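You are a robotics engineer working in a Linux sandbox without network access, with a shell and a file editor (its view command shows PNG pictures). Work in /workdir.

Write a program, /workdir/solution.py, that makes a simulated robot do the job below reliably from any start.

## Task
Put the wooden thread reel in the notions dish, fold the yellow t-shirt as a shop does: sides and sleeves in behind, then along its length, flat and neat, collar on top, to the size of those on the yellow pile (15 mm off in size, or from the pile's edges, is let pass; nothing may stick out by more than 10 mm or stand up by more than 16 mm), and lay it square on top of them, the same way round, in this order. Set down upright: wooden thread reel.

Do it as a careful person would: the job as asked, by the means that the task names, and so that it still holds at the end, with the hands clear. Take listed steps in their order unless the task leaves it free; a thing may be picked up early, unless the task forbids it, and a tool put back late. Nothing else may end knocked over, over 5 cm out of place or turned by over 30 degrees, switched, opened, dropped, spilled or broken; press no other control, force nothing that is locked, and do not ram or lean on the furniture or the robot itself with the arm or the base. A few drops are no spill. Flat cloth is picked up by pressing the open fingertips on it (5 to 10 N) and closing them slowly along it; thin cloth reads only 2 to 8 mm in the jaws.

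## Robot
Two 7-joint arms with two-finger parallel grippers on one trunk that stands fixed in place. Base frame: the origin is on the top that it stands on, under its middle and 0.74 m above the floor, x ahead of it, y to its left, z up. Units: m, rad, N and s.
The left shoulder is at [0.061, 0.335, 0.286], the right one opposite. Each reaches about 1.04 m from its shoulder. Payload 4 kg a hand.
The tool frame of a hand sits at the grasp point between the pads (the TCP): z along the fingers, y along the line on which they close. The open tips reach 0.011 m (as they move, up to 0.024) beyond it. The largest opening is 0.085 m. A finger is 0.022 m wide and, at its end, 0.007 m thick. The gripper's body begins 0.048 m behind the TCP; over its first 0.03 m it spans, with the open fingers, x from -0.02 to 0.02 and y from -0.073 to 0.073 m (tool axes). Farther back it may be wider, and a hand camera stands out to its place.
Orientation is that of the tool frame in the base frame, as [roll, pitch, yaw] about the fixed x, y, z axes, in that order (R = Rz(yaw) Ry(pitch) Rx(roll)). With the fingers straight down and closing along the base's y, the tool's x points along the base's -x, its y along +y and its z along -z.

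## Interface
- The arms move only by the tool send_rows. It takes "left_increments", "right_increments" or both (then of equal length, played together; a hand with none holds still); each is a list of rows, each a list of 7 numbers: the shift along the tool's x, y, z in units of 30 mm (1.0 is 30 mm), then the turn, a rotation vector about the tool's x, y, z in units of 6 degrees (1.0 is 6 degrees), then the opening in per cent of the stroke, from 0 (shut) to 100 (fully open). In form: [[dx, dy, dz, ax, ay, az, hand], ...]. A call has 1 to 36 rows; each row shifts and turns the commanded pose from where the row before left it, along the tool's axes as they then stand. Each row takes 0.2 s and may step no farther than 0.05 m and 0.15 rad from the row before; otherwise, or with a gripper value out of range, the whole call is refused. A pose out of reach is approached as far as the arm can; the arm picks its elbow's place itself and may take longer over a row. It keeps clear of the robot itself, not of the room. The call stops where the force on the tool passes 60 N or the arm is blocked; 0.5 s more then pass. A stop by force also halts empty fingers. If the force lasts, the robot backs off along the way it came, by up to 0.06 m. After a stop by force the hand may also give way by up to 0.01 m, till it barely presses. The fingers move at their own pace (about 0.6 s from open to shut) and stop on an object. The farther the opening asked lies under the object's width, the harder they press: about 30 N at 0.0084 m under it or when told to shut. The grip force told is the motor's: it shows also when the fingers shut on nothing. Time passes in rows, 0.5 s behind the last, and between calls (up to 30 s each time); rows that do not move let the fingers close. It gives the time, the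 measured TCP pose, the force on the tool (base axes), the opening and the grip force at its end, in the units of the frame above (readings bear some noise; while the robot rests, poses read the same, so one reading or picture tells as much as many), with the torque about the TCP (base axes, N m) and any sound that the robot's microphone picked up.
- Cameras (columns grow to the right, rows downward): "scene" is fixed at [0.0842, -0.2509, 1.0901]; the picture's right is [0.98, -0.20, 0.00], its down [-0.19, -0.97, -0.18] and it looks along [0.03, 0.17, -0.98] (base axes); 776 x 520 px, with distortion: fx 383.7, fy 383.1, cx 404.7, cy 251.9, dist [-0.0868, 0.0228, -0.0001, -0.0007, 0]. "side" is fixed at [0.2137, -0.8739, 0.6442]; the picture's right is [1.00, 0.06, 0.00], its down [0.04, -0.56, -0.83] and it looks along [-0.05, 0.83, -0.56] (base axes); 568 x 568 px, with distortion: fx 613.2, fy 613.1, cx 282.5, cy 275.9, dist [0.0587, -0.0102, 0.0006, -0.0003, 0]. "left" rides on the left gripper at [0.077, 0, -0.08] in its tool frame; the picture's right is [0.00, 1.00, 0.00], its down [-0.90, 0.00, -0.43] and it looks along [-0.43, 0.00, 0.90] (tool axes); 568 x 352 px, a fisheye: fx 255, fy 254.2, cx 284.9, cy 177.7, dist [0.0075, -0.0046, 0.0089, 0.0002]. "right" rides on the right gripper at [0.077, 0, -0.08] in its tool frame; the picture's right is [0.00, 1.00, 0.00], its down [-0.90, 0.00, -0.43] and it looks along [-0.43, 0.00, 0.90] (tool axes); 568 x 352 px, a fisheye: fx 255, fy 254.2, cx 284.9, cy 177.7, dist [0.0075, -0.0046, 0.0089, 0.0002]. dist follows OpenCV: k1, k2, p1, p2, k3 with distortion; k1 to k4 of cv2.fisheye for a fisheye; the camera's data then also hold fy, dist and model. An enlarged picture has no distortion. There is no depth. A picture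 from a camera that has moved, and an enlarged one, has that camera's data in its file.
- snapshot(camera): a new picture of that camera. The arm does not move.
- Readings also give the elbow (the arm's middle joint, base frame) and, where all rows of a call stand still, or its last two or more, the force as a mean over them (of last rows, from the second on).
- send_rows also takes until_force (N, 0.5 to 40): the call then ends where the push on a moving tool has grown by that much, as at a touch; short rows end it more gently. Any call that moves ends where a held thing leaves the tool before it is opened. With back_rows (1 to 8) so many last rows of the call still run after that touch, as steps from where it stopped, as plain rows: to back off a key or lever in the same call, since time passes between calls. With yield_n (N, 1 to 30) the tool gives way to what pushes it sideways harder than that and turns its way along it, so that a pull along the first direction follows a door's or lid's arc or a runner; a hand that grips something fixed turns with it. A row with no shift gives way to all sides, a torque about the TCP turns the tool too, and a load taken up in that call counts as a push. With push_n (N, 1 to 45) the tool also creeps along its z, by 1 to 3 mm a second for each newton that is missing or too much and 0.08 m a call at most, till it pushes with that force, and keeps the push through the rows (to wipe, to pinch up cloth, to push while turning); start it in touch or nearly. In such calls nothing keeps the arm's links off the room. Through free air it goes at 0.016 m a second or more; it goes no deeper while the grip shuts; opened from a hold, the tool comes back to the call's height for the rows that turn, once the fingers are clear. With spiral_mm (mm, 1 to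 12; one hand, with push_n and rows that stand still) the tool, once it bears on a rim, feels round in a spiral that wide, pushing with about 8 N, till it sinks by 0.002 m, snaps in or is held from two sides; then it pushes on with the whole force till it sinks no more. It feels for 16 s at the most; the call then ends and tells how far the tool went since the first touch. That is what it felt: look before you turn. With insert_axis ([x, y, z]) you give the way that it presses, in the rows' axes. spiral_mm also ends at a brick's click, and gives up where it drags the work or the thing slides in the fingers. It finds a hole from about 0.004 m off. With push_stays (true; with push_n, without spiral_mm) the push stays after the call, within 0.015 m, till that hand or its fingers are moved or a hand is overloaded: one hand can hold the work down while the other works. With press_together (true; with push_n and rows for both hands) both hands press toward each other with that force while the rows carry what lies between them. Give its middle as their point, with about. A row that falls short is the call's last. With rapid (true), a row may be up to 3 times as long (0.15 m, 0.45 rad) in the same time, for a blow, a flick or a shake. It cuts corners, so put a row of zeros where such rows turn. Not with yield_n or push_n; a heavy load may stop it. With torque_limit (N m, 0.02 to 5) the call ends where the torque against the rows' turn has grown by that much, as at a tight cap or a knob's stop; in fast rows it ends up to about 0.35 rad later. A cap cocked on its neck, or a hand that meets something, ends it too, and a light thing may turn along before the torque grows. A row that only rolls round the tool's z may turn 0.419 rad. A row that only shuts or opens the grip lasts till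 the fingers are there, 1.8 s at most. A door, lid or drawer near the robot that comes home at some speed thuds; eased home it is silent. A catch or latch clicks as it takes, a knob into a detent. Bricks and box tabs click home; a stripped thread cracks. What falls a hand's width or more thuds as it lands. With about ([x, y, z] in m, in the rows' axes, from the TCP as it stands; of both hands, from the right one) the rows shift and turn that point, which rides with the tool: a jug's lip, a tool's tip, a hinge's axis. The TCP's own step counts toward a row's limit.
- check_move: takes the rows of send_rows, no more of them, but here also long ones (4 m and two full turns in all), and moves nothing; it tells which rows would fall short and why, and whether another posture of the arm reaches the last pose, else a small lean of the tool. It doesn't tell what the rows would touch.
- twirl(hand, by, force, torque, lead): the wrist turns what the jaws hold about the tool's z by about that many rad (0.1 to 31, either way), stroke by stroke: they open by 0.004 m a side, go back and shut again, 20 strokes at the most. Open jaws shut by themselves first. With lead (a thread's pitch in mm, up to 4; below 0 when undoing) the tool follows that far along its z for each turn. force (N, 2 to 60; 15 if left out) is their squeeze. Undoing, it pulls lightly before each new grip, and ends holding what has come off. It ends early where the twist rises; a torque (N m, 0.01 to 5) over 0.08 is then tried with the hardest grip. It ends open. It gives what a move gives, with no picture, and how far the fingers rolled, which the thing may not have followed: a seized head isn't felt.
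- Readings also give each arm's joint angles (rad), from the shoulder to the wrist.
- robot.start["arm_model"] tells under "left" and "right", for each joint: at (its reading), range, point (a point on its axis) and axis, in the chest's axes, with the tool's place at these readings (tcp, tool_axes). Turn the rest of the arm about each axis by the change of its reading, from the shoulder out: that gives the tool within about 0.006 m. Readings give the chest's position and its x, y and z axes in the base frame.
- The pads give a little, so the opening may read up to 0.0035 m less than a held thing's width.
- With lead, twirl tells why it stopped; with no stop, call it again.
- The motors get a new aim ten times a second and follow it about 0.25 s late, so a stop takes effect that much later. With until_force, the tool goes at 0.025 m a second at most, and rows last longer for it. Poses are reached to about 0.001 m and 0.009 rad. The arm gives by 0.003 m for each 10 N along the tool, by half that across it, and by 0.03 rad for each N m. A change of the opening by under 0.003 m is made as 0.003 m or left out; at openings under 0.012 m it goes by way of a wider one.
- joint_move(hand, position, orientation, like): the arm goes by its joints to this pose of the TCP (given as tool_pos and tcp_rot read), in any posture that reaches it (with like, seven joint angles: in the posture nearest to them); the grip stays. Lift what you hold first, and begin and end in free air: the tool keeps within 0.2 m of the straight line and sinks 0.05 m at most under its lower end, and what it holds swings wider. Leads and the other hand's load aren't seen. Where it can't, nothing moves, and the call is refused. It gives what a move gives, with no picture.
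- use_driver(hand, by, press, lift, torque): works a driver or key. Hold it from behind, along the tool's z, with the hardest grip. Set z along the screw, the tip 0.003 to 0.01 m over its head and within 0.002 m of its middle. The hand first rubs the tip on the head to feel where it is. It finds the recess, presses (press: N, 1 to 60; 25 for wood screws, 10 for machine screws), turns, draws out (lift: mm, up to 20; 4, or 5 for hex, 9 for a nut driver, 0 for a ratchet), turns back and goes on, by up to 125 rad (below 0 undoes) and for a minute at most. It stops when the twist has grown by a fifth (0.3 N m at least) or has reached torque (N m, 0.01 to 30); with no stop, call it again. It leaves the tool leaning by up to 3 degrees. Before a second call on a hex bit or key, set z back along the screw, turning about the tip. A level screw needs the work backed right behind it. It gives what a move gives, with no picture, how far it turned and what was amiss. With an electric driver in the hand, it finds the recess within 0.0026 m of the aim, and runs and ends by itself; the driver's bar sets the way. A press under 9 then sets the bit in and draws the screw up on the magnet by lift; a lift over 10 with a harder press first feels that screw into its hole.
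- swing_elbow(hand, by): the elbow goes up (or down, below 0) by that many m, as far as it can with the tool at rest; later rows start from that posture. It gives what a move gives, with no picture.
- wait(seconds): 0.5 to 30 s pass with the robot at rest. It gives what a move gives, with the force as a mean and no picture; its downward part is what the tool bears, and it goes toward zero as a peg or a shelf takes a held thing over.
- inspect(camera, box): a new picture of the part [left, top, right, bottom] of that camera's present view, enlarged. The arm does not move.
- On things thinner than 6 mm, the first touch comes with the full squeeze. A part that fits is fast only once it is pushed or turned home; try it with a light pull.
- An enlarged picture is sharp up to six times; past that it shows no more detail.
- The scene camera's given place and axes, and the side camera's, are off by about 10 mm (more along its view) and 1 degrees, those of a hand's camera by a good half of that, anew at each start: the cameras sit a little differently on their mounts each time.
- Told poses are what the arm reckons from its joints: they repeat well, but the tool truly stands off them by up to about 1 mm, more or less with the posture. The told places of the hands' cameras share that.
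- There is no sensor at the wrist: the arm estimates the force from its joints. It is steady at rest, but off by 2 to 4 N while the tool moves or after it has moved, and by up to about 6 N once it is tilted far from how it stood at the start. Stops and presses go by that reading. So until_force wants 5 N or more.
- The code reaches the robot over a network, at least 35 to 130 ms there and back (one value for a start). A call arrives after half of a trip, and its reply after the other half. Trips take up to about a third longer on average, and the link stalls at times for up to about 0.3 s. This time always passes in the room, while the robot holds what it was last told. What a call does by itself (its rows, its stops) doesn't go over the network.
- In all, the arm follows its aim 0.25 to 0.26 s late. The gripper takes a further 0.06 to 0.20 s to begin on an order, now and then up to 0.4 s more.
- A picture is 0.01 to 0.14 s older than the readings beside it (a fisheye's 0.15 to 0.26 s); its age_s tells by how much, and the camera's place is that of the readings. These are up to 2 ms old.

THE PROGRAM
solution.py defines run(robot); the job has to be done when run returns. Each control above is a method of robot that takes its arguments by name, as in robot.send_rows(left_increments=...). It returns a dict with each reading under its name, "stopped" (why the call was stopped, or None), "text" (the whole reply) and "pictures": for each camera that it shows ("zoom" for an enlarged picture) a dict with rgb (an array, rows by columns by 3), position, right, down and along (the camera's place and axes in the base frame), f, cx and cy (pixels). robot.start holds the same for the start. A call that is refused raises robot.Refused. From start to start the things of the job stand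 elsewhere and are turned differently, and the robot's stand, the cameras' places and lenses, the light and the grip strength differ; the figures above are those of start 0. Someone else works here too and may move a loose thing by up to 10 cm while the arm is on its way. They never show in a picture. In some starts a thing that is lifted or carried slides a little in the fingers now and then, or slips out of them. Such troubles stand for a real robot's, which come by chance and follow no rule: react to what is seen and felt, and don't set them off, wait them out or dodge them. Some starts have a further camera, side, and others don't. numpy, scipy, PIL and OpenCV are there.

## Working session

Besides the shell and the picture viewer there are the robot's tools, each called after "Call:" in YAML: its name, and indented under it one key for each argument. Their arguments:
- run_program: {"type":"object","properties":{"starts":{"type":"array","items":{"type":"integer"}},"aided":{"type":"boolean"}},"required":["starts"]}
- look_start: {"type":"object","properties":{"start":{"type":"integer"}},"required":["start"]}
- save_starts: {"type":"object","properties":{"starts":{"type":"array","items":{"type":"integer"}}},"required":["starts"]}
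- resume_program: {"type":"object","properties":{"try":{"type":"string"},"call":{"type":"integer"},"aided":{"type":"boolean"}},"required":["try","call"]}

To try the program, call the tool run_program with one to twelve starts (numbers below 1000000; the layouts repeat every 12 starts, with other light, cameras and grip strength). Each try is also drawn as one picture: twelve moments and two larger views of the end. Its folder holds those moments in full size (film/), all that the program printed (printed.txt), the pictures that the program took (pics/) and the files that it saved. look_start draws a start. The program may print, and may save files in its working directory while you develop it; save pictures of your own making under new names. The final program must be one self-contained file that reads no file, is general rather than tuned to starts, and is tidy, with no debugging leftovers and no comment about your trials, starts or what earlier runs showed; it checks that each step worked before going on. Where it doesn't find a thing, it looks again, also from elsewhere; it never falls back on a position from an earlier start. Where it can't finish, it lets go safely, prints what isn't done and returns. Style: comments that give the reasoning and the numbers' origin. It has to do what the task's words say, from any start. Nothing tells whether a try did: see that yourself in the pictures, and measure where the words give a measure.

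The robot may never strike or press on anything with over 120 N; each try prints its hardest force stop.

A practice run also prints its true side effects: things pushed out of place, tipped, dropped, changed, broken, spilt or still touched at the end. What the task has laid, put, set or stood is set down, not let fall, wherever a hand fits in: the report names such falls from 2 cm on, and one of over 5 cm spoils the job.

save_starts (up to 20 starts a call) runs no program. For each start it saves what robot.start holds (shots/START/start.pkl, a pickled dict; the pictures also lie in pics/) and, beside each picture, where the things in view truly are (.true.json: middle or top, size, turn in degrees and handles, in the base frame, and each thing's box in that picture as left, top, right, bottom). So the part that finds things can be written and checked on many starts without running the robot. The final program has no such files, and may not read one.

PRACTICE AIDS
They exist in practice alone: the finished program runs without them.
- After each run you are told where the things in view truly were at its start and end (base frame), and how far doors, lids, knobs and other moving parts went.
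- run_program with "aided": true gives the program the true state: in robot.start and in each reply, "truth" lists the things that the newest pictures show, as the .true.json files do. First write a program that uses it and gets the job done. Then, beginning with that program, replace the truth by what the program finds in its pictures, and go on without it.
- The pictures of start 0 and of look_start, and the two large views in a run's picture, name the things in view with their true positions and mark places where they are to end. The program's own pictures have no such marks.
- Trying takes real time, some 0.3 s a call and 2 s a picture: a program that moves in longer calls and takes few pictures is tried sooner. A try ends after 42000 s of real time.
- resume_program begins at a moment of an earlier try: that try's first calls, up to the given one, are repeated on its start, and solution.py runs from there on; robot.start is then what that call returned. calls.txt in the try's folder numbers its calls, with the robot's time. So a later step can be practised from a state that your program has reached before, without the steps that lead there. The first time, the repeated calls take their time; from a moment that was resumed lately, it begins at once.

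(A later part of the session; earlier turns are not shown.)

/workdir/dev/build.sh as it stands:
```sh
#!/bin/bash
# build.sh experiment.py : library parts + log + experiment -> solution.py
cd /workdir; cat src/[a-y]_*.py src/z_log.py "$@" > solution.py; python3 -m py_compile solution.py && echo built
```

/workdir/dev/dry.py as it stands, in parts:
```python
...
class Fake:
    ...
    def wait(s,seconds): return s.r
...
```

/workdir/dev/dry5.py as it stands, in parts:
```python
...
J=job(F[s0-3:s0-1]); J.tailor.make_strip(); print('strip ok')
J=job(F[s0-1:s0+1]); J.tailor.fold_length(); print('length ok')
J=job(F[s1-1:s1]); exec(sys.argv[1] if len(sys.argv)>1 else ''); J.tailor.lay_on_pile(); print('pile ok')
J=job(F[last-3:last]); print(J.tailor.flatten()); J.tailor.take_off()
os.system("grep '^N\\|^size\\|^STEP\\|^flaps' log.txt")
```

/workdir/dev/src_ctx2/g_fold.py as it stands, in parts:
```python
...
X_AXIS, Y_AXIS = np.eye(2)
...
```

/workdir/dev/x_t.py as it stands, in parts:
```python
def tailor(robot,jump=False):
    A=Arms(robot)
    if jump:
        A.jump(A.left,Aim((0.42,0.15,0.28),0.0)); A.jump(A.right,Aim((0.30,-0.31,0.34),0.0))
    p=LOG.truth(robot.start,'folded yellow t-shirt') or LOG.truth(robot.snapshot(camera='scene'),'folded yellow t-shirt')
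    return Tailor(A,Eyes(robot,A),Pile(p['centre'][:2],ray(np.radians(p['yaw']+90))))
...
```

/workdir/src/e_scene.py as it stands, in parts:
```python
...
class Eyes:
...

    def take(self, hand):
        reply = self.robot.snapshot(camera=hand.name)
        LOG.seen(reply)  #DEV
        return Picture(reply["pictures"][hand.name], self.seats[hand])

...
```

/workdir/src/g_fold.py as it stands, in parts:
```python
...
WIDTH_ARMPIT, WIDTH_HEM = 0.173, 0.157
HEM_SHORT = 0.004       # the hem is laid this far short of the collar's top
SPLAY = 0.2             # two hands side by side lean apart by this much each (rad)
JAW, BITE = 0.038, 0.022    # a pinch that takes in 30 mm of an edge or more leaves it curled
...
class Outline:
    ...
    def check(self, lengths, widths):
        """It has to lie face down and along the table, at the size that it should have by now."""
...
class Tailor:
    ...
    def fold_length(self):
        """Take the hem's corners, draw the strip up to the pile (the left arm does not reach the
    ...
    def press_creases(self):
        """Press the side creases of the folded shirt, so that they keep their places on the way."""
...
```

```bash
cd /workdir; sed -n 330,640p src/g_fold.py
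```

```text
                    and points[:, 0].max() < FRONT - 0.005 and (corner - shoulder)[1] > 0.15):
                return own
        return None

    def hang_and_lay(self, span):
        """Hang the shirt in front of the table by its side, hem in the left hand, and draw it over
        the edge toward the robot. The edge smooths it, and the face that looked outward ends on top."""
        left, right = self.left, self.right
        along = ray(np.radians(100))     # a slant keeps the right hand off its own arm's foot
        out = -left_of(along)
        y = min(self.clear_of_pile(0.05, FRONT) - 0.04, -0.11)
        ends = {left: np.array([NEAR_LINE, -0.33]) + along * (y + 0.33) / along[1]}
        ends[right] = ends[left] - along * span
        self.carry({h: Aim(at(h.aim.pos, 0.04)) for h in ends},
                   {h: Aim((0.47, y - span * (h is right), 0.27), -np.pi / 2, None, UPRIGHT) for h in ends},
                   {h: Aim((0.48, y - span * (h is right), 0.09)) for h in ends})
        LOG.side(self)  #DEV
        self.carry({**{h: Aim(at(ends[h] + out * 0.16, 0.04)) for h in ends}, "speed": 0.2},
                   {**{h: Aim(at(ends[h], 0.012), np.radians(-80)) for h in ends}, "speed": 0.15})
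        self.release({h: -out for h in ends}, 0.016, 0.03)

    def lay_by_side(self, view, lie, hold):
        """Hold a shoulder and the hem's corner under it: so the shirt falls open."""
        side = np.sign(hold[1, 0])
        shoulder, out = lie.pointer(hold[0], (0.45 * side, 0.89))
        corner, corner_out = lie.pointer(hold[1], (0.7 * side, -0.7))
        top = view.edge(shoulder, out)
        if np.linalg.norm(top - shoulder) > 0.05:
            raise Mishap("the shoulder does not lie at the cloth's edge")
        hem, hem_out = view.tip(corner_out, corner)
        aims = {self.left: self.grip(self.left, hem - 0.018 * hem_out, left_of(hem_out)),
                self.right: self.grip(self.right, top - 0.017 * out, left_of(out))}
        LOG.mark(view, aims, lie)  #DEV
        self.pinch(aims, {self.left: -hem_out, self.right: -out}, 0.042)
        self.hang_and_lay(np.linalg.norm(hold[0] - hold[1]) - 0.02)

    def far_side(self, view, lie):
        """The side of the shirt that lies open and away from the robot, fit for a crease, or 0."""
        side = np.sign(lie.across[0])
        line = lie.spread([(CREASE_TOP * side, -0.025), (CREASE_HEM * side, -0.39)])
        clear = lie.depth(line).min() > 0.06 and lie.layers(line)[1].min() > 0.015
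        shown = view.miss(line[0]) < 0.045 and view.miss([line[1], lie.spread((0.12 * side, -0.39))]) < 0.028
        return side if clear and shown and line[:, 0].max() < FRONT - 0.02 and lie.up[1] < -0.8 else 0

    def lay_by_crease(self, view, lie, side):
        """Pinch up both ends of the far side's crease and lay the shirt by them. That turns the
        shirt over, and the side beyond the crease comes to lie folded on top."""
        shoulder = view.edge(lie.spread((CREASE_TOP * side, -0.06)), lie.up) - 0.02 * lie.up
        flank = view.edge(lie.spread((0, -0.35)), side * lie.across)
        hem = view.edge(flank - side * (0.137 - CREASE_HEM) * lie.across, -lie.up) + 0.014 * lie.up
        aims = {self.left: self.grip(self.left, hem, lie.across, bearing(lie.up)),
                self.right: self.grip(self.right, shoulder, lie.across, bearing(lie.up))}
        LOG.mark(view, aims, lie)  #DEV
        self.pinch(aims, {self.left: lie.up, self.right: -lie.up}, 0.04)
        self.hang_and_lay(0.338)

    # ---- folding

    def fold_far_side(self, view, lie, side):
        """Take the far sleeve and the hem's corner, draw the shirt to the front of the table,
        and fold that side over at the pile's width from the first crease."""
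        left, right = self.left, self.right
        out, along = lie.normal, left_of(lie.normal)
        corner = view.tip(out + along, lie.spread((0.13 * side, -0.38)))[0]
        points = {left: view.edge(corner - 0.018 * along - 0.03 * out, out, 0.004) - BITE * out,
                  right: view.edge(lie.spread((0.15 * side, -0.145)), out, 0.004) - BITE * out}
        widths = {left: WIDTH_HEM, right: WIDTH_ARMPIT}
        flaps = {h: (p - view.edge(p, -out, 0.02)) @ out - widths[h] - 0.003 for h, p in points.items()}
        aims = {h: self.grip(h, p + out * JAW / 2, out, bearing(-along)) for h, p in points.items()}
        LOG.mark(view, aims, lie); LOG.w('flaps', list(flaps.values()))  #DEV
        self.pinch(aims, {h: -out for h in aims}, firm=0.001)
        y = min(self.clear_of_pile(0.2, FRONT) - 0.04, -0.09)
        span = (points[left] - points[right]) @ along + 0.004
        ends = {h: np.array([0.305 + widths[h] / 2 + flaps[h], y - span * (h is right)]) for h in points}
        # The sleeve is laid a little toward the hem, which draws the crease in at the shoulder.
        throws = {h: np.array([0.006 - 2 * flaps[h], 0.018 * (h is right)]) for h in ends}
        arc = [{**{h: Aim(at(ends[h] + throws[h] * (1 - np.cos(a)) / 2, 0.014 + 0.7 * flaps[h] * np.sin(a)))
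                   for h in ends}, "speed": 0.15} for a in np.radians(np.arange(30, 181, 30))]
        self.carry({h: Aim(at(h.aim.pos, 0.015)) for h in ends},
                   {**{h: Aim(at(ends[h], 0.015), -np.pi / 2) for h in ends}, "speed": 0.12}, *arc)
        self.release({h: -X_AXIS for h in ends}, 0.031)

    def fold_length(self):
        """Take the hem's corners, draw the strip up to the pile (the left arm does not reach the
        collar where it lies), and fold the hem over onto the shoulders. The sleeves stay flat."""
        left, right = self.left, self.right
        view = self.look(0.008, 0.001)
        strip = Outline(view, Y_AXIS)
        strip.check((0.36, 0.40), (0.145, 0.19))
        out, along = strip.across, strip.up
        points = {h: view.edge(strip.side(sign, strip.top - 0.025) - sign * 0.017 * out, along, 0.004) - BITE * along
                  for h, sign in ((left, -1), (right, 1))}
        # The cameras face away from each other, so the hands fit side by side.
        aims = {h: Aim(at(points[h] + along * JAW / 2, 0), bearing(out) - np.pi * (h is left), None, -0.05 * sign * out)
                for h, sign in ((left, -1), (right, 1))}
        LOG.mark(view, aims)  #DEV
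        self.arms.must({left: Aim((0.24, 0.02, 0.2), -np.pi / 2), right: Aim((0.40, -0.2, 0.2))},
                {left: Aim((0.23, -0.06, 0.12), -np.pi, JAW, (0.05, 0))})
        self.pinch(aims, {h: -along for h in aims}, firm=0.001)
        # The strip follows the hands like a board, so they keep their places to each other.
        places = {h: strip.own(p) - (0, strip.top - BITE) for h, p in points.items()}

        def both(middle, z, tip=0.0, speed=0.15):
            return {left: Aim(at(middle + places[left], z), -np.pi, None, (0.1, -tip)),
                    right: Aim(at(middle + places[right], z), 0.0, None, (-0.1, -tip)), "speed": speed}

        fold = np.array([0.305, self.clear_of_pile(0.2, 0.4) - 0.035])
        self.carry({h: Aim(at(h.aim.pos, 0.04)) for h in places},
                   both(fold + 0.04 * Y_AXIS, 0.085), both(fold + 0.18 * Y_AXIS, 0.075),
                   both(fold + 0.14 * Y_AXIS, 0.12), both(fold + 0.01 * Y_AXIS, 0.15))
        # From here the right camera sees where the collar has come to lie.
        view = View(self.eyes.take(right), self.pile, 0.006, 0.001, below=fold[1] - 0.09)
        collar = Outline(view, Y_AXIS, turn=False)
        shoulders = (collar.side(1, collar.bottom + 0.055) + collar.side(-1, collar.bottom + 0.055)) / 2
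        LOG.view(view); LOG.w('collar', shoulders, fold)  #DEV
        if np.linalg.norm(shoulders - (fold - 0.145 * Y_AXIS)) > 0.05:
            raise Mishap("the strip did not follow the hands")
        hem = shoulders + (HEM_SHORT + BITE - 0.055) * Y_AXIS
        places = {h: p * (1, -1) for h, p in places.items()}
        self.carry(both(hem + 0.075 * Y_AXIS, 0.09, 0.35), both(hem, 0.024, 0.4))
        self.release({h: -Y_AXIS for h in places}, 0.03)
        self.arms.must({left: Aim((0.26, -0.05, 0.2), -np.pi / 2)})

    def press_creases(self):
        """Press the side creases of the folded shirt, so that they keep their places on the way."""
        left, right = self.left, self.right
        packet = Outline(self.look(0.015, 0.001), Y_AXIS)
        packet.check((0.175, 0.215), (0.155, 0.195))
        signs = {left: 1, right: -1}

        def both(height, z, speed=1.0):
            return {**{h: Aim(at(packet.side(s, height) - 0.009 * s * packet.across, z), bearing(packet.across), 0.03,
                              -SPLAY * s * packet.across) for h, s in signs.items()}, "speed": speed}

        heights = packet.bottom + np.array([0.052, 0.064, 0.076, 0.126, 0.138, 0.15])
        self.arms.must(both(heights[0], 0.14))
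        for height in heights:
            self.arms.must(both(height, 0.04), both(height, 0.003, 0.1), both(height, 0.001), both(height, 0.04))

    def lay_on_pile(self):
        """Take the folded shirt by its fold, where the outer layer wraps all others, let it hang,
        and lay it on the pile from the collar's end outward. That turns it collar up."""
        left, right, pile = self.left, self.right, self.pile
        view = self.look(0.015, 0.001)
        packet = Outline(view, Y_AXIS)
        packet.check((0.175, 0.215), (0.155, 0.195))
        out, along = packet.across, packet.up
        points = {h: view.edge(packet.side(sign, packet.top - 0.035) - sign * 0.018 * out, along, 0.004) - 0.024 * along
                  for h, sign in ((left, 1), (right, -1))}
        aims = {h: Aim(at(points[h] + along * JAW / 2, 0), bearing(out), None, -SPLAY * sign * out)
                for h, sign in ((left, 1), (right, -1))}
        LOG.mark(view, aims)  #DEV
        self.arms.must({right: Aim(at(points[right] - 0.03 * out, 0.16), 0.0, JAW, (SPLAY, 0)),
                 left: Aim(at(points[left] + 0.05 * out, 0.14), 0.0, JAW, (-SPLAY, 0))})
        self.pinch(aims, {h: -along for h in aims}, floor=0.002, firm=0.0035)
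        half = np.linalg.norm(points[left] - points[right]) / 2

        def both(middle, z, turn, tip, speed):
            e = ray(turn)
            return {left: Aim(at(middle + half * e, z), turn, None, tip * left_of(e) - 0.17 * e),
                    right: Aim(at(middle - half * e, z), turn, None, tip * left_of(e) + 0.3 * e), "speed": speed}

        start, first = (left.aim.pos + right.aim.pos)[:2] / 2, bearing(points[left] - points[right])
        last, near = bearing(pile.across), pile.place((-0.004, pile.LENGTH / 2 + 0.005))
        knee = start + along * ((near - start) @ pile.across) / (along @ pile.across)
        self.carry({h: Aim(at(h.aim.pos, 0.04)) for h in aims}, both(start, 0.10, first, 0.2, 0.18))
        # The flaps creep open while the shirt hangs free. So it is drawn through the turn with its
        # end on the table, lifted for a moment at the pile's collar end, and laid in an arc.
        turn = [both((1 - t) ** 2 * start + 2 * t * (1 - t) * knee + t * t * near, z, first + (last - first) * part, tip, 0.2)
                for t, z, part, tip in ((0.2, 0.125, 0.15, 0.3), (0.4, 0.14, 0.38, 0.4), (0.6, 0.155, 0.65, 0.5),
                                        (0.8, 0.175, 0.92, 0.6), (0.92, 0.2, 1, 0.65), (1.02, 0.236, 1, 0.65))]
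        arc = [both(near - d * pile.up, pile.TOP + z, last, tip, 0.2)
               for d, z, tip in ((0.01, 0.17, 0.65), (0.045, 0.163, 0.65), (0.08, 0.152, 0.65), (0.115, 0.132, 0.65),
                                 (0.144, 0.103, 0.7), (0.165, 0.068, 0.75), (0.178, 0.04, 0.8), (0.18, 0.02, 0.8))]
        self.carry(*turn, *arc)
        self.arms.must({**{h: Aim(h.aim.pos - at(pile.up * 0.003, 0), gap=0.022) for h in aims}, "time": 0.6},
                       {**{h: Aim(h.aim.pos + at(-pile.up * 0.035, 0.012)) for h in aims}, "speed": 0.06},
                       {h: Aim(h.aim.pos + at(-pile.up * 0.06, 0.08)) for h in aims})

    def pat(self, spots):
        """Press the laid shirt flat at these spots of the pile, with 5 to 15 N."""
        right, pile = self.right, self.pile
        self.arms.must({right: Aim(at(pile.place(spots[0]), 0.13), bearing(-pile.up), 0.03, UPRIGHT)})
        for spot in pile.place(spots):
            self.arms.must({right: Aim(at(spot, pile.TOP + 0.045))}, {right: Aim(at(spot, pile.TOP + 0.007)), "speed": 0.1},
                           {right: Aim(at(spot, pile.TOP + 0.005))}, {right: Aim(at(spot, pile.TOP + 0.045))})

    # ---- the way from a heap to a strip

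    def near_side_folded(self, lie, slack):
        """The far shoulder often keeps a small pleat, for which the fit puts the middle 5 mm nearer."""
        crease = lie.depth(lie.spread([(0, -0.03), (0, -0.39)]))
        return lie.match > 0.935 and np.abs(crease - (CREASE_TOP - 0.003, CREASE_HEM + 0.005)).max() < slack

    def spread_anew(self, view, lie):
        """Lay the shirt by a corner of the hem in the left hand and the opposite sleeve in the right."""
        left, right = self.left, self.right
        if lie and lie.match > 0.87 and lie.up[0] < -0.85:       # it lies by both sleeves, so both places lie open
            LOG.step('diagonal')  #DEV
            corner = lie.place([(0.137 * np.sign(lie.across[1]), -0.39)])[0]
            self.pinch_tips(view, {left: view.tip(unit(left_of(-lie.up) - lie.up), corner), right: view.tip(-Y_AXIS)})
            return self.lay_across()
        corner = lie and self.hem_corner(view, lie)
        if np.linalg.norm(view.cloth - view.cloth.mean(0), axis=1).max() < 0.165:      # a heap: draw it out first
            LOG.step('heap')  #DEV
            self.pinch_tips(view, {right: self.outermost(view)})
            self.trail(end=LETTING_GO)
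            self.let_go(right)
        elif corner or len(self.held) == 2:     # what hung lowest between two hands is mostly a corner of the hem
            LOG.step('Vknown' if corner else 'vapex')  #DEV
            self.lay_from_hem(view, corner or self.outermost(view))
        else:
            LOG.step('trail')  #DEV
            self.lay_from_tip(view, self.outermost(view))

    def make_strip(self):
        """Work on the shirt until both sides are folded in behind. Each round begins with a look,
        and takes the shortest way on from how the shirt lies."""
        holds = 0       # rounds in a row that held the shirt by a side; too many show a hidden fold
        while self.rounds < ROUNDS:
            self.rounds += 1
            LOG.limit(self)  #DEV
            view = self.find_shirt()
            lie = fit_lie(view) if view.area > 0.048 else None
            LOG.w('lie', view.area, view.print_area, lie and (lie.match, lie.values.round(3))); LOG.lie = lie  #DEV
            lie = lie if lie and lie.match > 0.815 else None
            far, hold = (self.far_side(view, lie), self.side_hold(view, lie)) if lie and holds < 6 else (0, None)
            holds = holds + 1 if far or hold is not None else 0
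            try:
                if far and self.near_side_folded(lie, 0.011 + 0.001 * holds) and view.print_area < 2e-4:
                    LOG.step('far')  #DEV
                    return self.fold_far_side(view, lie, far)
                if far:
                    LOG.step('crease')  #DEV
                    self.lay_by_crease(view, lie, far)
                elif hold is not None:
                    LOG.step('side')  #DEV
                    self.lay_by_side(view, lie, hold)
                else:
                    self.spread_anew(view, lie)
            except Mishap as mishap:
                LOG.step(f'MISHAP {mishap}')  #DEV
                holds += 2
                self.put_down()
        raise GiveUp("the shirt could not be folded")

    def find_shirt(self):
        """A view of the shirt on the table. If there is none, it may have fallen on the pile."""
        for vantage in ((0.30, -0.55, 0.36), (0.30, -0.05, 0.38), None):
            view = self.look()
            if view.area < 0.004 and vantage:
                view = View(self.eyes.tour(self.right, [Aim(vantage)])[0], self.pile)
                if view.area < 0.004 and self.survey().median > Pile.TOP + 0.006:
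                    self.take_off()
            if view.area > 0.004:
                return view
        raise GiveUp("the shirt was not found on the table")

    # ---- on the pile

    def survey(self):
        self.arms.go({self.left: LEFT_ASIDE})
        return Stack(self.eyes.circle(self.right, self.pile), self.pile)

    def flatten(self):
        """Pat the sides, where the creases spring up, and then what still stands high. True if the
        shirt then lies as it should."""
        self.arms.must({self.left: LEFT_ASIDE})
        LOG.survey(self, 'laid')  #DEV
        spots = [(u, v) for v in (0.05, 0.01, -0.03, -0.065) for u in (-0.06, 0.06)]
        for _ in range(3):
            self.pat(spots)
            stack = self.survey()
            LOG.stack(self, stack)  #DEV
            spots = stack.peaks(Pile.TOP + 0.027)
            if not spots:
                break
        return stack.neat()

    def take_off(self):
        """Draw the shirt off the pile by a shoulder and lay it out on the table again."""
        right, pile = self.right, self.pile
        aim = self.grip(right, pile.place((-0.055, 0.06)), pile.across)
        try:
            self.arms.must({right: Aim(at(aim.pos, 0.2))})
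            self.pinch({right: aim}, {right: unit(pile.middle - aim.pos[:2])}, 0.045, pile.TOP + 0.002)
            self.carry({right: Aim(at(aim.pos, 0.3))})
            self.trail(end=LETTING_GO)
        except Mishap:
            return self.put_down()
        self.let_go(right)

    def put_down(self):
        """After a mishap, lay what is still held on the free part of the table, and open."""
        left, right = hands = self.left, self.right
        holding = [h for h in hands if self.holds(h)]
        keeper = holding[-1] if holding and max(h.aim.pos[2] for h in holding) > 0.03 else None
        others = [h for h in hands if h is not keeper]
        self.arms.go({**{h: Aim(h.aim.pos + 0.003 * UP, gap=0.04) for h in others}, "time": 0.6},
                     {h: Aim(h.aim.pos + 0.08 * UP) for h in others})
        if keeper is right:
            self.arms.go({left: LEFT_WAITS})
            self.arms.go({right: Aim(at(right.aim.pos, 0.3))}, {right: Aim((0.30, -0.12, 0.5), 0.0, None, UPRIGHT)},
                         {right: Aim((0.31, LETTING_GO, 0.06))})
        elif keeper is left:
            self.arms.go({right: Aim((0.30, -0.62, 0.3), 0.0, STROKE, UPRIGHT)})
            self.arms.go({left: Aim(at(left.aim.pos, 0.3))}, {left: Aim((0.29, -0.28, 0.42), -np.pi / 2, None, UPRIGHT)},
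                         {left: Aim((0.29, -0.12, 0.07))})
        if keeper:
            self.let_go(keeper)
```

```bash
cd /workdir; cp -r src dev/src_ctx5
python3 - <<'E'
import re
def sub(f,a,b,n=1):
    s=open(f).read(); assert s.count(a)>=1,(f,a); open(f,'w').write(s.replace(a,b) if n==0 else s.replace(a,b,n))
sub('src/e_scene.py','''    def take(self, hand):
        reply''','''    def take(self, hand):
        """A picture is up to 0.26 s older than the pose told with it, so the arm has to stand still."""
        self.robot.wait(seconds=0.6)
        reply''')
sub('src/g_fold.py','HEM_SHORT = 0.004       # the hem is laid this far short of the collar\'s top',
 'HEM_BEYOND = 0.012      # the hem is laid this far beyond the collar: the pinch at the fold draws it back')
sub('src/g_fold.py','hem = shoulders + (HEM_SHORT + BITE - 0.055) * Y_AXIS','hem = shoulders + (BITE - HEM_BEYOND - 0.055) * Y_AXIS')
sub('src/g_fold.py','packet.check((0.175, 0.215), (0.155, 0.195))','packet.check((0.18, 0.222), (0.155, 0.195))',0)
sub('src/g_fold.py','''((0.01, 0.17, 0.65), (0.045, 0.163, 0.65), (0.08, 0.152, 0.65), (0.115, 0.132, 0.65),
                                 (0.144, 0.103, 0.7), (0.165, 0.068, 0.75), (0.178, 0.04, 0.8), (0.18, 0.02, 0.8))]''',
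'''((0.01, 0.163, 0.65), (0.043, 0.156, 0.65), (0.076, 0.145, 0.65), (0.108, 0.126, 0.65),
                                 (0.135, 0.098, 0.7), (0.155, 0.065, 0.75), (0.167, 0.039, 0.8), (0.169, 0.02, 0.8))]''')
sub('src/g_fold.py','(0.92, 0.2, 1, 0.65), (1.02, 0.236, 1, 0.65))]','(0.92, 0.198, 1, 0.65), (1.02, 0.23, 1, 0.65))]')
sub('src/h_job.py','''                tailor.fold_length()
''','''                tailor.fold_length()
                tailor.press_creases()
''')
E
cat dev/mk.py; cat dev/dry5.py | head -60; cat dev/ex.py; cat runs/033_start26/calls.txt | sed -n 95,105p
```

```text
# mk.py RUN 'python lines' : experiment that restores seats and pile from RUN's log, -> solution.py
import sys,re,ast,subprocess
txt=open(f'/workdir/runs/{sys.argv[1]}/log.txt').read(); i=txt.index('pile [')
m=re.match(r'pile \[([^\]]*)\] ([-\d.]+)',txt[i:]); seats=[ast.literal_eval(x) for x in re.findall(r'array\((\[[^\]]*\])',txt[i:])[:2]]
body='\n'.join('    '+l for l in sys.argv[2].split('\n'))
open('/workdir/dev/ex.py','w').write(f'''
def run(robot):
    J=Job(robot); T=J.tailor; A=J.arms; L,R=A.left,A.right; LOG.until=1e9
    J.eyes.seats={{L:np.array({seats[0]}),R:np.array({seats[1]})}}
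    T.pile=Pile({[float(v) for v in m[1].split()]},ray(np.radians({m[2]}+90)))
    LOG.w('pile',T.pile.middle,np.degrees(bearing(T.pile.up))-90,J.eyes.seats.values())
{body}
    LOG.w('STEP END')
''')
subprocess.run(['/workdir/dev/build.sh','dev/ex.py'])
exec(open('/workdir/dev/fin2.py').read().split("if __na"+"me__=='__main__':\n  ims")[0])
import tempfile,itertools
sys.path.insert(0,'/workdir/dev'); from dry import Fake
Fake.check_move=lambda s,**k:{'text':'every row is in reach'}
os.chdir(tempfile.mkdtemp())
run='033_start26'; L=list(looks(run)); pile=pile_of(run); F=[x[0] for x in L]
def job(fs):
    r=Fake(); it=itertools.cycle([raw(f) for f in fs]); r.snapshot=lambda camera:{**r.r,'pictures':{camera:next(it)}}
    J=Job(r); J.arms.jump(J.arms.left,LEFT_WAITS); J.arms.jump(J.arms.right,RIGHT_LOOKS); J.tailor.pile=pile; J.eyes.seats[J.arms.right]=seat_of(run); return J
S=surveys(run); s0,s1=[n for t,n in S if t=='size']; last=[n for t,n in S if t=='pats'][-1]
J=job(F[s0-3:s0-1]); J.tailor.make_strip(); print('strip ok')
J=job(F[s0-1:s0+1]); J.tailor.fold_length(); print('length ok')
J=job(F[s1-1:s1]); exec(sys.argv[1] if len(sys.argv)>1 else ''); J.tailor.lay_on_pile(); print('pile ok')
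J=job(F[last-3:last]); print(J.tailor.flatten()); J.tailor.take_off()
os.system("grep '^N\\|^size\\|^STEP\\|^flaps' log.txt")

def run(robot):
    J=Job(robot); T=J.tailor; A=J.arms; L,R=A.left,A.right; LOG.until=1e9
    J.eyes.seats={L:np.array([0.00220477, -0.00063003, -0.00254789, 0.00866602, -0.00020271, 0.00304623]),R:np.array([-0.00119163, -0.00529911, -0.00573056, -0.02919633, 0.00151852, -0.00089832])}
    T.pile=Pile([0.21953897, 0.11910645],ray(np.radians(-255.4619702914324+90)))
    LOG.w('pile',T.pile.middle,np.degrees(bearing(T.pile.up))-90,J.eyes.seats.values())
    old=J.eyes.take
    def twice(h):
        old(h); robot.wait(seconds=0.6); return old(h)
    J.eyes.take=twice
    A.go({L:LEFT_ASIDE,R:RIGHT_LOOKS})
    P=J.eyes.tour(R,[Aim((0.31,-0.40,0.22),-1.5,STROKE,UPRIGHT),RIGHT_LOOKS])
    J.eyes.tour(R,[Aim((0.27,0.05,0.3),0.0,STROKE,UPRIGHT)])
    S=J.eyes.circle(R,T.pile)
    S=J.eyes.calibrate(R,P+S)[-3:]
    print(J.eyes.seats[R].round(4)); LOG.stack(T,Stack(S,T.pile))
    LOG.w('STEP END')
95 204.9 s send_rows
96 208.1 s send_rows
97 209.9 s send_rows
98 213.8 s send_rows
99 215.8 s joint_move
100 215.8 s snapshot
101 216.2 s check_move
102 221.4 s send_rows
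103 223.2 s send_rows
104 224.5 s send_rows
105 225.9 s send_rows
```

```bash
cd /workdir; ls runs | tail -5; cat runs/037_start26/printed.txt | head; grep -E '^N|^pile' runs/037_start26/log.txt | cut -c1-400; grep -E '^pile|^N' runs/033_start26/log.txt | cut -c1-400; cat runs/037_start26/*.txt | grep -i -m5 'pile' | cut -c1-300
```

```text
033_start35
034_start26
035_start26
036_start26
037_start26
[-0.0045  0.004  -0.0026 -0.0114  0.0041 -0.001 ]
pile [0.21953897 0.11910645] -255.4619702914324 dict_values([array([ 0.00220477, -0.00063003, -0.00254789,  0.00866602, -0.00020271,
N pats over [  0. -13.   2.  13.] beyond [ 3. -8.  2. 14.] print [-18. -60.] med/top 0.0625 0.0749 11259 peaks [[0.057, -0.078], [0.026, -0.077]]
N  true [[-46, 59], [36, 39], [-17, -3], [42, 7], [-4, 84]] 0.079 [[90, 67], [-89, 74], [-85, -105], [73, -102]]
pile [0.21953897 0.11910645] -255.4619702914324 dict_values([array([ 0.00220477, -0.00063003, -0.00254789,  0.00866602, -0.00020271,
pile [0.21998652 0.11761728] -255.24184170978535 dict_values([array([ 0.00220477, -0.00063003, -0.00254789,  0.00866602, -0.00020271,
N laid over [ 12. -11.   8.   6.] print [ -7. -64.] med/top 0.049 0.0654 398 peaks []
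N  true [[-75, 83], [54, 73], [-9, 39], [29, 39], [5, 89]] 0.076 [[107, 66], [-92, 75], [-82, -90], [73, -100]]
N pats over [  9. -14.   9.   6.] print [ -5. -63.] med/top 0.0502 0.0532 388 peaks []
N  true [[-76, 81], [52, 72], [-10, 40], [29, 40], [4, 88]] 0.07 [[107, 67], [-95, 75], [-83, -93], [75, -101]]
pile [0.21953897 0.11910645] -255.4619702914324 dict_values([array([ 0.00220477, -0.00063003, -0.00254789,  0.00866602, -0.00020271,
```

```bash
cd /workdir; python3 dev/mk.py 033_start26 'J.find_pile(calibrate=True)
T.make_strip()
T.fold_length()
T.press_creases()
J.find_pile()
T.lay_on_pile()
print(T.flatten())
A.go({L:LEFT_WAITS,R:RIGHT_LOOKS})'; timeout 500 python3 dev/dry5.py 2>&1 | tail -20 | cut -c1-250
```

```text
built
STEP crease
STEP far
flaps [np.float64(0.04737498506977239), np.float64(0.08973039524851939)]
size 0.384 [0.18  0.171 0.166 0.164 0.163 0.162 0.158 0.157 0.155 0.154] 0.0 89
size 0.194 [0.186 0.184 0.182 0.177 0.174 0.173 0.172 0.169 0.166 0.165] 0.0 92
N laid over [  9. -14.   9.   6.] beyond [13. -8. 11.  5.] print [ -5. -63.] med/top 0.0502 0.0532 388 peaks []
N  true [[-367, 13], [-424, 49], [-460, 91], [-342, 92], [-432, 99]] 0.093 [[-375, 166], [-472, 54], [-366, -42], [-290, 90]]
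N pats over [  9. -14.   9.   6.] beyond [13. -8. 11.  5.] print [ -5. -63.] med/top 0.0502 0.0532 388 peaks []
N  true [[-367, 13], [-424, 49], [-460, 91], [-342, 92], [-432, 99]] 0.093 [[-375, 166], [-472, 54], [-366, -42], [-290, 90]]
strip ok
length ok
pile ok
True
```

Call:
resume_program:
  try: "033_start26"
  call: 99
  aided: true

```text
start 26: the program ran to its end; ended at 468 s after 133 calls; force stops 0; side effects: none; picture: runs/038_start26/film.png
truly, at the start (base frame, m): wooden thread reel middle [0.176, 0.341, 0.025], turned 52.0 degrees; notions dish top [0.313, 0.348, 0.004], turned 57.0 degrees; yellow t-shirt middle [0.193, -0.18, 0.029], its own corners (two of the hem, then the upper outer ends) [[0.248, -0.148, 0.002], [0.237, -0.214, 0.002], [0.212, -0.264, 0.004], [0.165, -0.157, 0.001]], the middle of its top edge [0.194, -0.242, 0.027], 21% lying open; folded yellow t-shirt middle [0.218, 0.117, 0.03], turned 105.0 degrees; folded yellow t-shirt middle [0.222, 0.121, 0.01], turned 102.0 degrees
truly, at the end (base frame, m): wooden thread reel middle [0.31, 0.346, 0.029], turned 52.0 degrees; notions dish top [0.313, 0.347, 0.004], turned 57.0 degrees; yellow t-shirt middle [0.208, 0.117, 0.049], its own corners (two of the hem, then the upper outer ends) [[0.151, 0.028, 0.034], [0.128, 0.192, 0.034], [0.136, 0.114, 0.047], [0.155, 0.135, 0.052]], the middle of its top edge [0.118, 0.081, 0.028], 32% lying open; notions dish middle [0.313, 0.347, 0.014], turned 57.0 degrees; folded yellow t-shirt middle [0.218, 0.117, 0.03], turned 105.0 degrees; folded yellow t-shirt middle [0.222, 0.121, 0.01], turned 102.0 degrees
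truly, parts that move: red thread drawer slides from 0 (shut) to 129 (open) mm: 0 at the start, 0 to 0 on the way, 0 at the end; red beads drawer slides from 0 (shut) to 129 (open) mm: 0 at the start, 0 to 0 on the way, 0 at the end; red buttons drawer slides from 0 (shut) to 129 (open) mm: 0 at the start, 0 to 0 on the way, 0 at the end; pink thread drawer slides from 0 (shut) to 129 (open) mm: 0 at the start, 0 to 0 on the way, 0 at the end; pink beads drawer slides from 0 (shut) to 129 (open) mm: 0 at the start, 0 to 0 on the way, 0 at the end; red bobbins drawer slides from 0 (shut) to 129 (open) mm: 0 at the start, 0 to 0 on the way, 0 at the end; pink bobbins drawer slides from 0 (shut) to 129 (open) mm: 0 at the start, 0 to 0 on the way, 0 at the end
True
```

```bash
cd /workdir; grep -E '^N|^pile|^size|^STEP|^flaps|^collar|^FULL|REPINCH' runs/038_start26/log.txt | cut -c1-700; python3 dev/fin2.py 038_start26
```

```text
pile [0.21953897 0.11910645] -255.4619702914324 dict_values([array([ 0.00220477, -0.00063003, -0.00254789,  0.00866602, -0.00020271,
pile [0.21760284 0.11729644] -254.95888963524652 dict_values([array([ 0.00220477, -0.00063003, -0.00254789,  0.00866602, -0.00020271,
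STEP far
flaps [np.float64(0.04491490561524372), np.float64(0.09096062185783677)]
size 0.384 [0.177 0.173 0.17  0.17  0.17  0.169 0.166 0.164 0.162 0.16 ] 0.0 89
collar [ 0.289 -0.155] [ 0.305      -0.02350508]
size 0.191 [0.179 0.181 0.179 0.178 0.177 0.177 0.178 0.178 0.175 0.176] 0.0 91
pile [0.21742661 0.11725217] -254.97166587086946 dict_values([array([ 0.00220477, -0.00063003, -0.00254789,  0.00866602, -0.00020271,
size 0.191 [0.184 0.184 0.183 0.182 0.182 0.181 0.179 0.177 0.175 0.176] 0.0 92
N laid over [ 16.  -5.   8. -13.] beyond [17.  8.  8.  2.] print [-10. -33.] med/top 0.0653 0.0787 9409 peaks [[-0.06, 0.02], [0.06, -0.031], [0.06, 0.006], [0.047, -0.053]]
N  true [[-70, 89], [94, 66], [18, 79], [33, 56], [-10, 105]] 0.078 [[110, 88], [-101, 89], [-84, -72], [78, -73]]
FULL {'name': 'yellow t-shirt', 'centre': [0.208, 0.117, 0.052], 'corners': [[0.104, 0.201, 0.04], [0.158, -0.003, 0.051], [0.309, 0.055, 0.063], [0.268, 0.212, 0.066]], 'top_z': 0.078, 'own_corners': [[0.15, 0.027, 0.039], [0.129, 0.191, 0.036], [0.136, 0.114, 0.047], [0.155, 0.135, 0.055]], 'lies_open': 0.31, 'neck': [0.119, 0.08, 0.03]}
N pats over [ 16.  -5.  10. -12.] beyond [19.  9. 10.  2.] print [-10. -34.] med/top 0.0614 0.0702 10244 peaks [[-0.06, 0.017], [0.06, -0.046], [0.06, -0.007], [-0.06, -0.036]]
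N  true [[-69, 87], [94, 67], [17, 80], [33, 57], [-10, 106]] 0.069 [[112, 90], [-103, 89], [-88, -77], [78, -74]]
FULL {'name': 'yellow t-shirt', 'centre': [0.208, 0.117, 0.05], 'corners': [[0.102, 0.202, 0.038], [0.158, -0.005, 0.044], [0.315, 0.052, 0.056], [0.269, 0.212, 0.045]], 'top_z': 0.069, 'own_corners': [[0.151, 0.028, 0.034], [0.128, 0.191, 0.034], [0.136, 0.113, 0.047], [0.154, 0.134, 0.052]], 'lies_open': 0.32, 'neck': [0.118, 0.08, 0.028]}
N pats over [ 15.  -6.  10. -11.] beyond [19.  9. 10.  2.] print [-10. -34.] med/top 0.0606 0.0695 10474 peaks [[-0.06, -0.069], [-0.06, 0.017], [0.06, -0.052], [0.06, 0.003]]
N  true [[-69, 87], [94, 67], [17, 80], [33, 57], [-10, 106]] 0.07 [[112, 90], [-102, 90], [-89, -78], [78, -74]]
FULL {'name': 'yellow t-shirt', 'centre': [0.208, 0.117, 0.049], 'corners': [[0.102, 0.202, 0.038], [0.157, -0.005, 0.045], [0.316, 0.052, 0.057], [0.269, 0.212, 0.045]], 'top_z': 0.07, 'own_corners': [[0.151, 0.028, 0.034], [0.128, 0.191, 0.034], [0.136, 0.113, 0.047], [0.154, 0.134, 0.052]], 'lies_open': 0.32, 'neck': [0.118, 0.08, 0.028]}
N pats over [ 16.  -5.  10. -12.] beyond [19.  9. 10.  2.] print [-10. -34.] med/top 0.0607 0.0692 10328 peaks [[-0.06, -0.03], [0.06, -0.05], [-0.06, -0.068], [0.06, -0.01]]
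N  true [[-69, 87], [95, 67], [18, 79], [33, 56], [-9, 105]] 0.069 [[112, 90], [-101, 90], [-88, -80], [79, -75]]
FULL {'name': 'yellow t-shirt', 'centre': [0.208, 0.117, 0.049], 'corners': [[0.102, 0.202, 0.037], [0.157, -0.004, 0.045], [0.317, 0.053, 0.056], [0.269, 0.213, 0.045]], 'top_z': 0.069, 'own_corners': [[0.151, 0.028, 0.034], [0.128, 0.192, 0.034], [0.136, 0.114, 0.047], [0.155, 0.135, 0.052]], 'lies_open': 0.32, 'neck': [0.118, 0.081, 0.028]}
STEP END
```

View /workdir/pics/a.png

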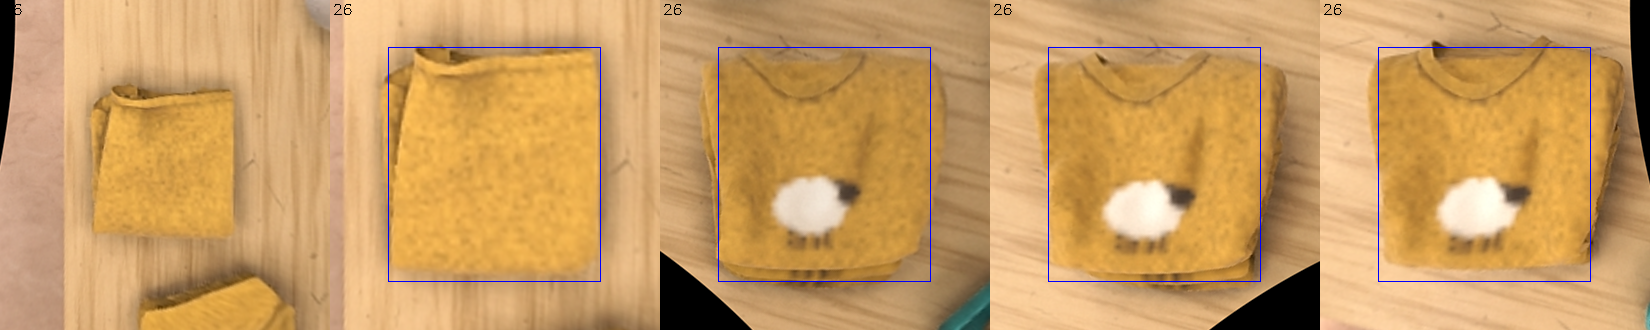

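```bash
cd /workdir; ls runs/038_start26/film runs/036_start26/film; ls runs/038_start26/pics | tail -30 | tr '\n' ' '; grep -n '' runs/038_start26/log.txt | awk -F: '$1>0' | grep -A45 '^[0-9]*:size 0.191 \[0.184' | cut -c1-200; echo; grep -A32 '^size' runs/036_start26/log.txt | tail -34 | cut -c1-200
```

```text
runs/036_start26/film:
00_268s.png
01_283s.png
02_283s.png
03_298s.png
04_298s.png
05_315s.png
06_315s.png
07_332s.png
08_332s.png
09_351s.png
10_351s.png
11_357s.png

runs/038_start26/film:
00_214s.png
01_225s.png
02_252s.png
03_266s.png
04_282s.png
05_298s.png
06_334s.png
07_358s.png
08_379s.png
09_400s.png
10_444s.png
11_468s.png
190_right.json 190_right.png 193_right.json 193_right.png 199_right.json 199_right.png 213_right.json 213_right.png 217_right.json 217_right.png 220_right.json 220_right.png 234_right.json 234_right.png 237_right.json 237_right.png 240_right.json 240_right.png 250_right.json 250_right.png 253_right.json 253_right.png 256_right.json 256_right.png 266_right.json 266_right.png 269_right.json 269_right.png 272_right.json 272_right.png 124:size 0.191 [0.184 0.184 0.183 0.182 0.182 0.181 0.179 0.177 0.175 0.176] 0.0 92
125:[344.6 r435] go 8 rows {} arrived=True 
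126:    L [0.415, -0.052, 0.164] F[1.9, -0.7, -1.0] gap 38.4 gf 0.0 q[0.64, 0.74, -0.18, 1.28, -0.02, 1.28, -0.78]
127:    R [0.187, -0.056, 0.183] F[-1.0, -0.1, 1.0] gap 37.6 gf 0.0 q[0.68, 0.19, -0.74, 2.18, 0.44, 0.83, -1.71]
128:[346.6 r454] go 7 rows {} arrived=True 
129:    L [0.365, -0.036, 0.03] F[-2.1, -1.6, 6.6] gap 38.8 gf 0.7 q[0.67, 0.84, -0.17, 1.6, -0.03, 0.84, -0.8]
130:    R [0.215, -0.036, 0.029] F[0.0, 0.2, 10.5] gap 38.0 gf 1.1 q[1.05, 0.61, -0.28, 2.3, 1.1, 0.39, -2.31]
131:[348.4 r499] go 6 rows {} arrived=True 
132:    L [0.367, -0.035, 0.032] F[-2.6, -4.0, 12.7] gap 7.2 gf 7.4 q[0.67, 0.84, -0.17, 1.59, -0.03, 0.86, -0.8]
133:    R [0.216, -0.037, 0.03] F[-2.5, -2.8, 11.0] gap 8.0 gf 7.4 q[1.04, 0.6, -0.28, 2.31, 1.1, 0.39, -2.3]
134:[349.8 r529] go 4 rows {} arrived=True 
135:    L [0.367, -0.035, 0.031] F[-1.8, -3.0, 12.4] gap 3.0 gf 37.8 q[0.68, 0.84, -0.16, 1.59, -0.03, 0.86, -0.81]
136:    R [0.215, -0.036, 0.031] F[-1.4, -1.7, 11.3] gap 3.4 gf 38.2 q[1.05, 0.6, -0.28, 2.31, 1.1, 0.39, -2.31]
137:TIGHT 0.0034 [(0.0072, 7.4), (0.008, 7.4)] [(0.003, 37.8), (0.0034, 38.2)]
138:[351.0 r546] go 3 rows {} arrived=True 
139:    L [0.364, -0.037, 0.12] F[-2.8, 0.1, -2.1] gap 2.7 gf 37.7 q[0.83, 0.78, -0.09, 1.36, 0.06, 1.28, -0.93]
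140:    R [0.214, -0.04, 0.122] F[-0.1, -0.2, -1.9] gap 3.0 gf 37.6 q[1.01, 0.26, -0.34, 2.44, 1.06, 0.37, -2.31]
141:[357.9 r678] go 31 rows {} arrived=True 
142:    L [0.278, 0.205, 0.077] F[-2.6, -0.5, 0.9] gap 2.3 gf 38.5 q[0.2, 0.8, 0.22, 1.97, -0.52, 1.23, -1.43]
143:    R [0.316, 0.061, 0.076] F[0.4, 0.2, 1.5] gap 2.7 gf 37.7 q[0.18, 1.58, -1.53, 1.16, 0.72, 1.64, 0.48]
144:[365.8 r760] go 8 rows {} arrived=True 
145:    L [0.336, 0.221, 0.157] F[-1.1, -0.4, 1.5] gap 22.0 gf 0.0 q[0.18, 0.7, 0.26, 1.74, -0.44, 1.52, -1.54]
146:    R [0.374, 0.077, 0.155] F[0.8, 0.7, 0.3] gap 22.0 gf 0.1 q[0.28, 1.47, -1.56, 0.82, 0.66, 1.89, 0.56]
147:[370.0 r763] go 18 rows {} arrived=True 
148:    L [0.419, 0.38, 0.305] F[-1.7, -0.9, 0.6] gap 85.1 gf 0.1 q[-0.11, 0.14, 0.03, 1.71, -0.0, 1.28, 0.14]
149:[370.7 r764] go 1 rows {} arrived=True 
150:    L [0.419, 0.38, 0.304] F[-1.8, -0.6, 0.3] gap 85.1 gf 0.1 q[-0.11, 0.14, 0.03, 1.71, -0.0, 1.28, 0.14]
151:[375.3 r767] go 20 rows {} arrived=True 
152:    R [0.26, 0.089, 0.283] F[-0.7, -0.4, 0.8] gap 84.7 gf 0.1 q[0.36, 0.62, -1.06, 1.42, 0.29, 1.34, -1.82]
153:    T [[0.15, 0.027, 0.039], [0.129, 0.191, 0.036], [0.136, 0.114, 0.047], [0.155, 0.135, 0.055]] neck [0.119, 0.08, 0.03] open 0.31 top 0.078 [[0.104, 0.201, 0.04], [0.158, -0.003, 0.051], [0.309
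154:[379.1 r771] go 10 rows {} arrived=True 
155:    R [0.227, 0.174, 0.284] F[0.5, 0.2, -0.3] gap 84.7 gf 0.1 q[0.85, 0.96, -1.14, 0.82, 0.65, 1.89, -0.83]
156:    T [[0.15, 0.027, 0.039], [0.129, 0.191, 0.036], [0.136, 0.114, 0.047], [0.155, 0.135, 0.055]] neck [0.119, 0.08, 0.03] open 0.31 top 0.078 [[0.104, 0.201, 0.04], [0.158, -0.003, 0.051], [0.309
157:[382.7 r774] go 9 rows {} arrived=True 
158:    R [0.201, 0.153, 0.284] F[0.3, -0.5, 0.1] gap 84.7 gf 0.0 q[0.94, 0.86, -1.11, 1.03, 0.79, 1.87, 0.19]
159:    T [[0.15, 0.027, 0.039], [0.129, 0.191, 0.036], [0.136, 0.114, 0.047], [0.155, 0.135, 0.055]] neck [0.119, 0.08, 0.03] open 0.31 top 0.078 [[0.104, 0.201, 0.04], [0.158, -0.003, 0.051], [0.309
160:N laid over [ 16.  -5.   8. -13.] beyond [17.  8.  8.  2.] print [-10. -33.] med/top 0.0653 0.0787 9409 peaks [[-0.06, 0.02], [0.06, -0.031], [0.06, 0.006], [0.047, -0.053]]
161:N  true [[-70, 89], [94, 66], [18, 79], [33, 56], [-10, 105]] 0.078 [[110, 88], [-101, 89], [-84, -72], [78, -73]]
162:FULL {'name': 'yellow t-shirt', 'centre': [0.208, 0.117, 0.052], 'corners': [[0.104, 0.201, 0.04], [0.158, -0.003, 0.051], [0.309, 0.055, 0.063], [0.268, 0.212, 0.066]], 'top_z': 0.078, 'own_corne
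163:[388.1 r780] go 16 rows {} arrived=True 
164:    R [0.184, 0.046, 0.153] F[0.9, -0.7, 0.3] gap 30.0 gf 0.1 q[0.69, 0.53, -0.8, 1.89, 0.47, 0.92, -1.44]
165:[389.7 r797] go 5 rows {} arrived=True 
166:    R [0.184, 0.047, 0.11] F[-0.8, -1.2, 1.3] gap 30.0 gf 0.0 q[0.74, 0.61, -0.74, 1.94, 0.55, 0.8, -1.52]
167:[391.6 r820] go 7 rows {} arrived=True 
168:    R [0.152, 0.163, 0.11] F[-0.3, 0.2, -0.1] gap 30.0 gf 0.1 q[0.98, 0.78, -0.69, 1.58, 0.56, 0.99, -1.57]
169:[393.6 r846] go 7 rows {} arrived=True 

    T [[0.26, -0.216, 0.005], [0.319, -0.184, 0.004], [0.265, -0.129, 0.018], [0.344, -0.133, 0.006]] neck [0.298, -0.207, 0.002] open 0.28 top 0.03 [[0.194, -0.045, 0.014], [0.214, -0.225, 0.016], [0
size 0.193 [0.187 0.185 0.185 0.184 0.183 0.181 0.179 0.179 0.177 0.177] 0.0 97
[294.4 r83] go 8 rows {} arrived=True 
    L [0.407, -0.044, 0.163] F[-1.1, -1.0, -1.2] gap 38.0 gf 0.1 q[0.68, 0.71, -0.12, 1.32, -0.06, 1.26, -0.75]
    R [0.178, -0.072, 0.183] F[-0.3, 0.0, 0.7] gap 37.6 gf 0.0 q[0.5, 0.18, -0.95, 2.22, 0.46, 0.84, -1.74]
[296.4 r91] go 7 rows {} arrived=True 
    L [0.355, -0.033, 0.03] F[-1.7, -1.0, 7.5] gap 38.8 gf 1.6 q[0.71, 0.81, -0.11, 1.66, -0.12, 0.8, -0.83]
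    R [0.205, -0.052, 0.028] F[-0.1, 0.4, 11.7] gap 38.4 gf 1.8 q[1.05, 0.59, -0.29, 2.38, 1.27, 0.36, -2.4]
[298.2 r117] go 6 rows {} arrived=True 
    L [0.356, -0.032, 0.031] F[1.9, -1.8, 12.8] gap 8.0 gf 8.4 q[0.72, 0.81, -0.1, 1.65, -0.12, 0.81, -0.84]
    R [0.205, -0.052, 0.03] F[-0.6, -2.2, 12.6] gap 6.8 gf 32.6 q[1.05, 0.59, -0.29, 2.38, 1.27, 0.36, -2.4]
[299.5 r140] go 4 rows {} arrived=True 
    L [0.356, -0.033, 0.031] F[1.7, -1.5, 12.9] gap 4.9 gf 38.2 q[0.72, 0.81, -0.1, 1.64, -0.12, 0.82, -0.84]
TIGHT 0.0034 [(0.008, 8.4)] [(0.0049, 38.2)]
[300.9 r158] go 3 rows {} arrived=True 
    L [0.353, -0.035, 0.12] F[0.1, -0.1, -2.4] gap 4.9 gf 38.0 q[0.86, 0.76, -0.02, 1.4, -0.02, 1.26, -1.0]
    R [0.205, -0.056, 0.122] F[-0.3, 1.4, 0.2] gap 6.1 gf 29.5 q[0.72, 0.26, -0.62, 2.47, 1.08, 0.38, -2.17]
[307.9 r252] go 32 rows {} arrived=True 
    L [0.292, 0.21, 0.078] F[-2.1, -0.7, 1.1] gap 4.6 gf 37.9 q[0.26, 0.83, 0.33, 1.91, -0.55, 1.31, -1.36]
    R [0.328, 0.065, 0.076] F[0.3, 1.4, 1.6] gap 5.7 gf 29.1 q[0.19, 1.61, -1.58, 1.11, 0.76, 1.69, 0.48]
[311.1 r278] go 8 rows {} arrived=True 
    L [0.35, 0.225, 0.157] F[-2.6, -0.8, -0.3] gap 22.4 gf 0.0 q[0.24, 0.75, 0.37, 1.68, -0.48, 1.59, -1.48]
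    R [0.386, 0.08, 0.156] F[0.0, 0.8, 0.2] gap 22.0 gf 0.1 q[0.3, 1.5, -1.62, 0.74, 0.71, 1.94, 0.57]
[315.2 r281] go 18 rows {} arrived=True 
    L [0.422, 0.381, 0.302] F[0.2, 0.1, -1.1] gap 85.1 gf 0.0 q[-0.03, 0.15, 0.13, 1.71, -0.02, 1.28, 0.18]
[316.0 r282] go 1 rows {} arrived=True 
    L [0.42, 0.38, 0.304] F[-0.2, -0.4, -0.8] gap 85.1 gf 0.0 q[-0.03, 0.15, 0.14, 1.71, -0.02, 1.29, 0.16]
[320.5 r285] go 20 rows {} arrived=True 
    R [0.261, 0.09, 0.283] F[-1.5, 1.7, 0.8] gap 85.1 gf 0.1 q[0.33, 0.66, -1.14, 1.42, 0.35, 1.35, -1.87]
    T [[0.174, 0.061, 0.042], [0.173, 0.145, 0.055], [0.229, 0.106, 0.045], [0.203, 0.159, 0.064]] neck [0.139, 0.094, 0.042] open 0.29 top 0.082 [[0.131, 0.188, 0.049], [0.171, 0.017, 0.047], [0.334,
[323.9 r288] go 10 rows {} arrived=True 
    R [0.231, 0.174, 0.285] F[0.4, -0.6, 0.7] gap 85.1 gf 0.0 q[0.84, 0.98, -1.2, 0.81, 0.7, 1.91, -0.84]
    T [[0.174, 0.061, 0.042], [0.173, 0.145, 0.055], [0.229, 0.106, 0.045], [0.203, 0.159, 0.064]] neck [0.139, 0.094, 0.042] open 0.29 top 0.082 [[0.131, 0.188, 0.049], [0.171, 0.017, 0.047], [0.334,
[326.4 r290] go 9 rows {} arrived=True 
```

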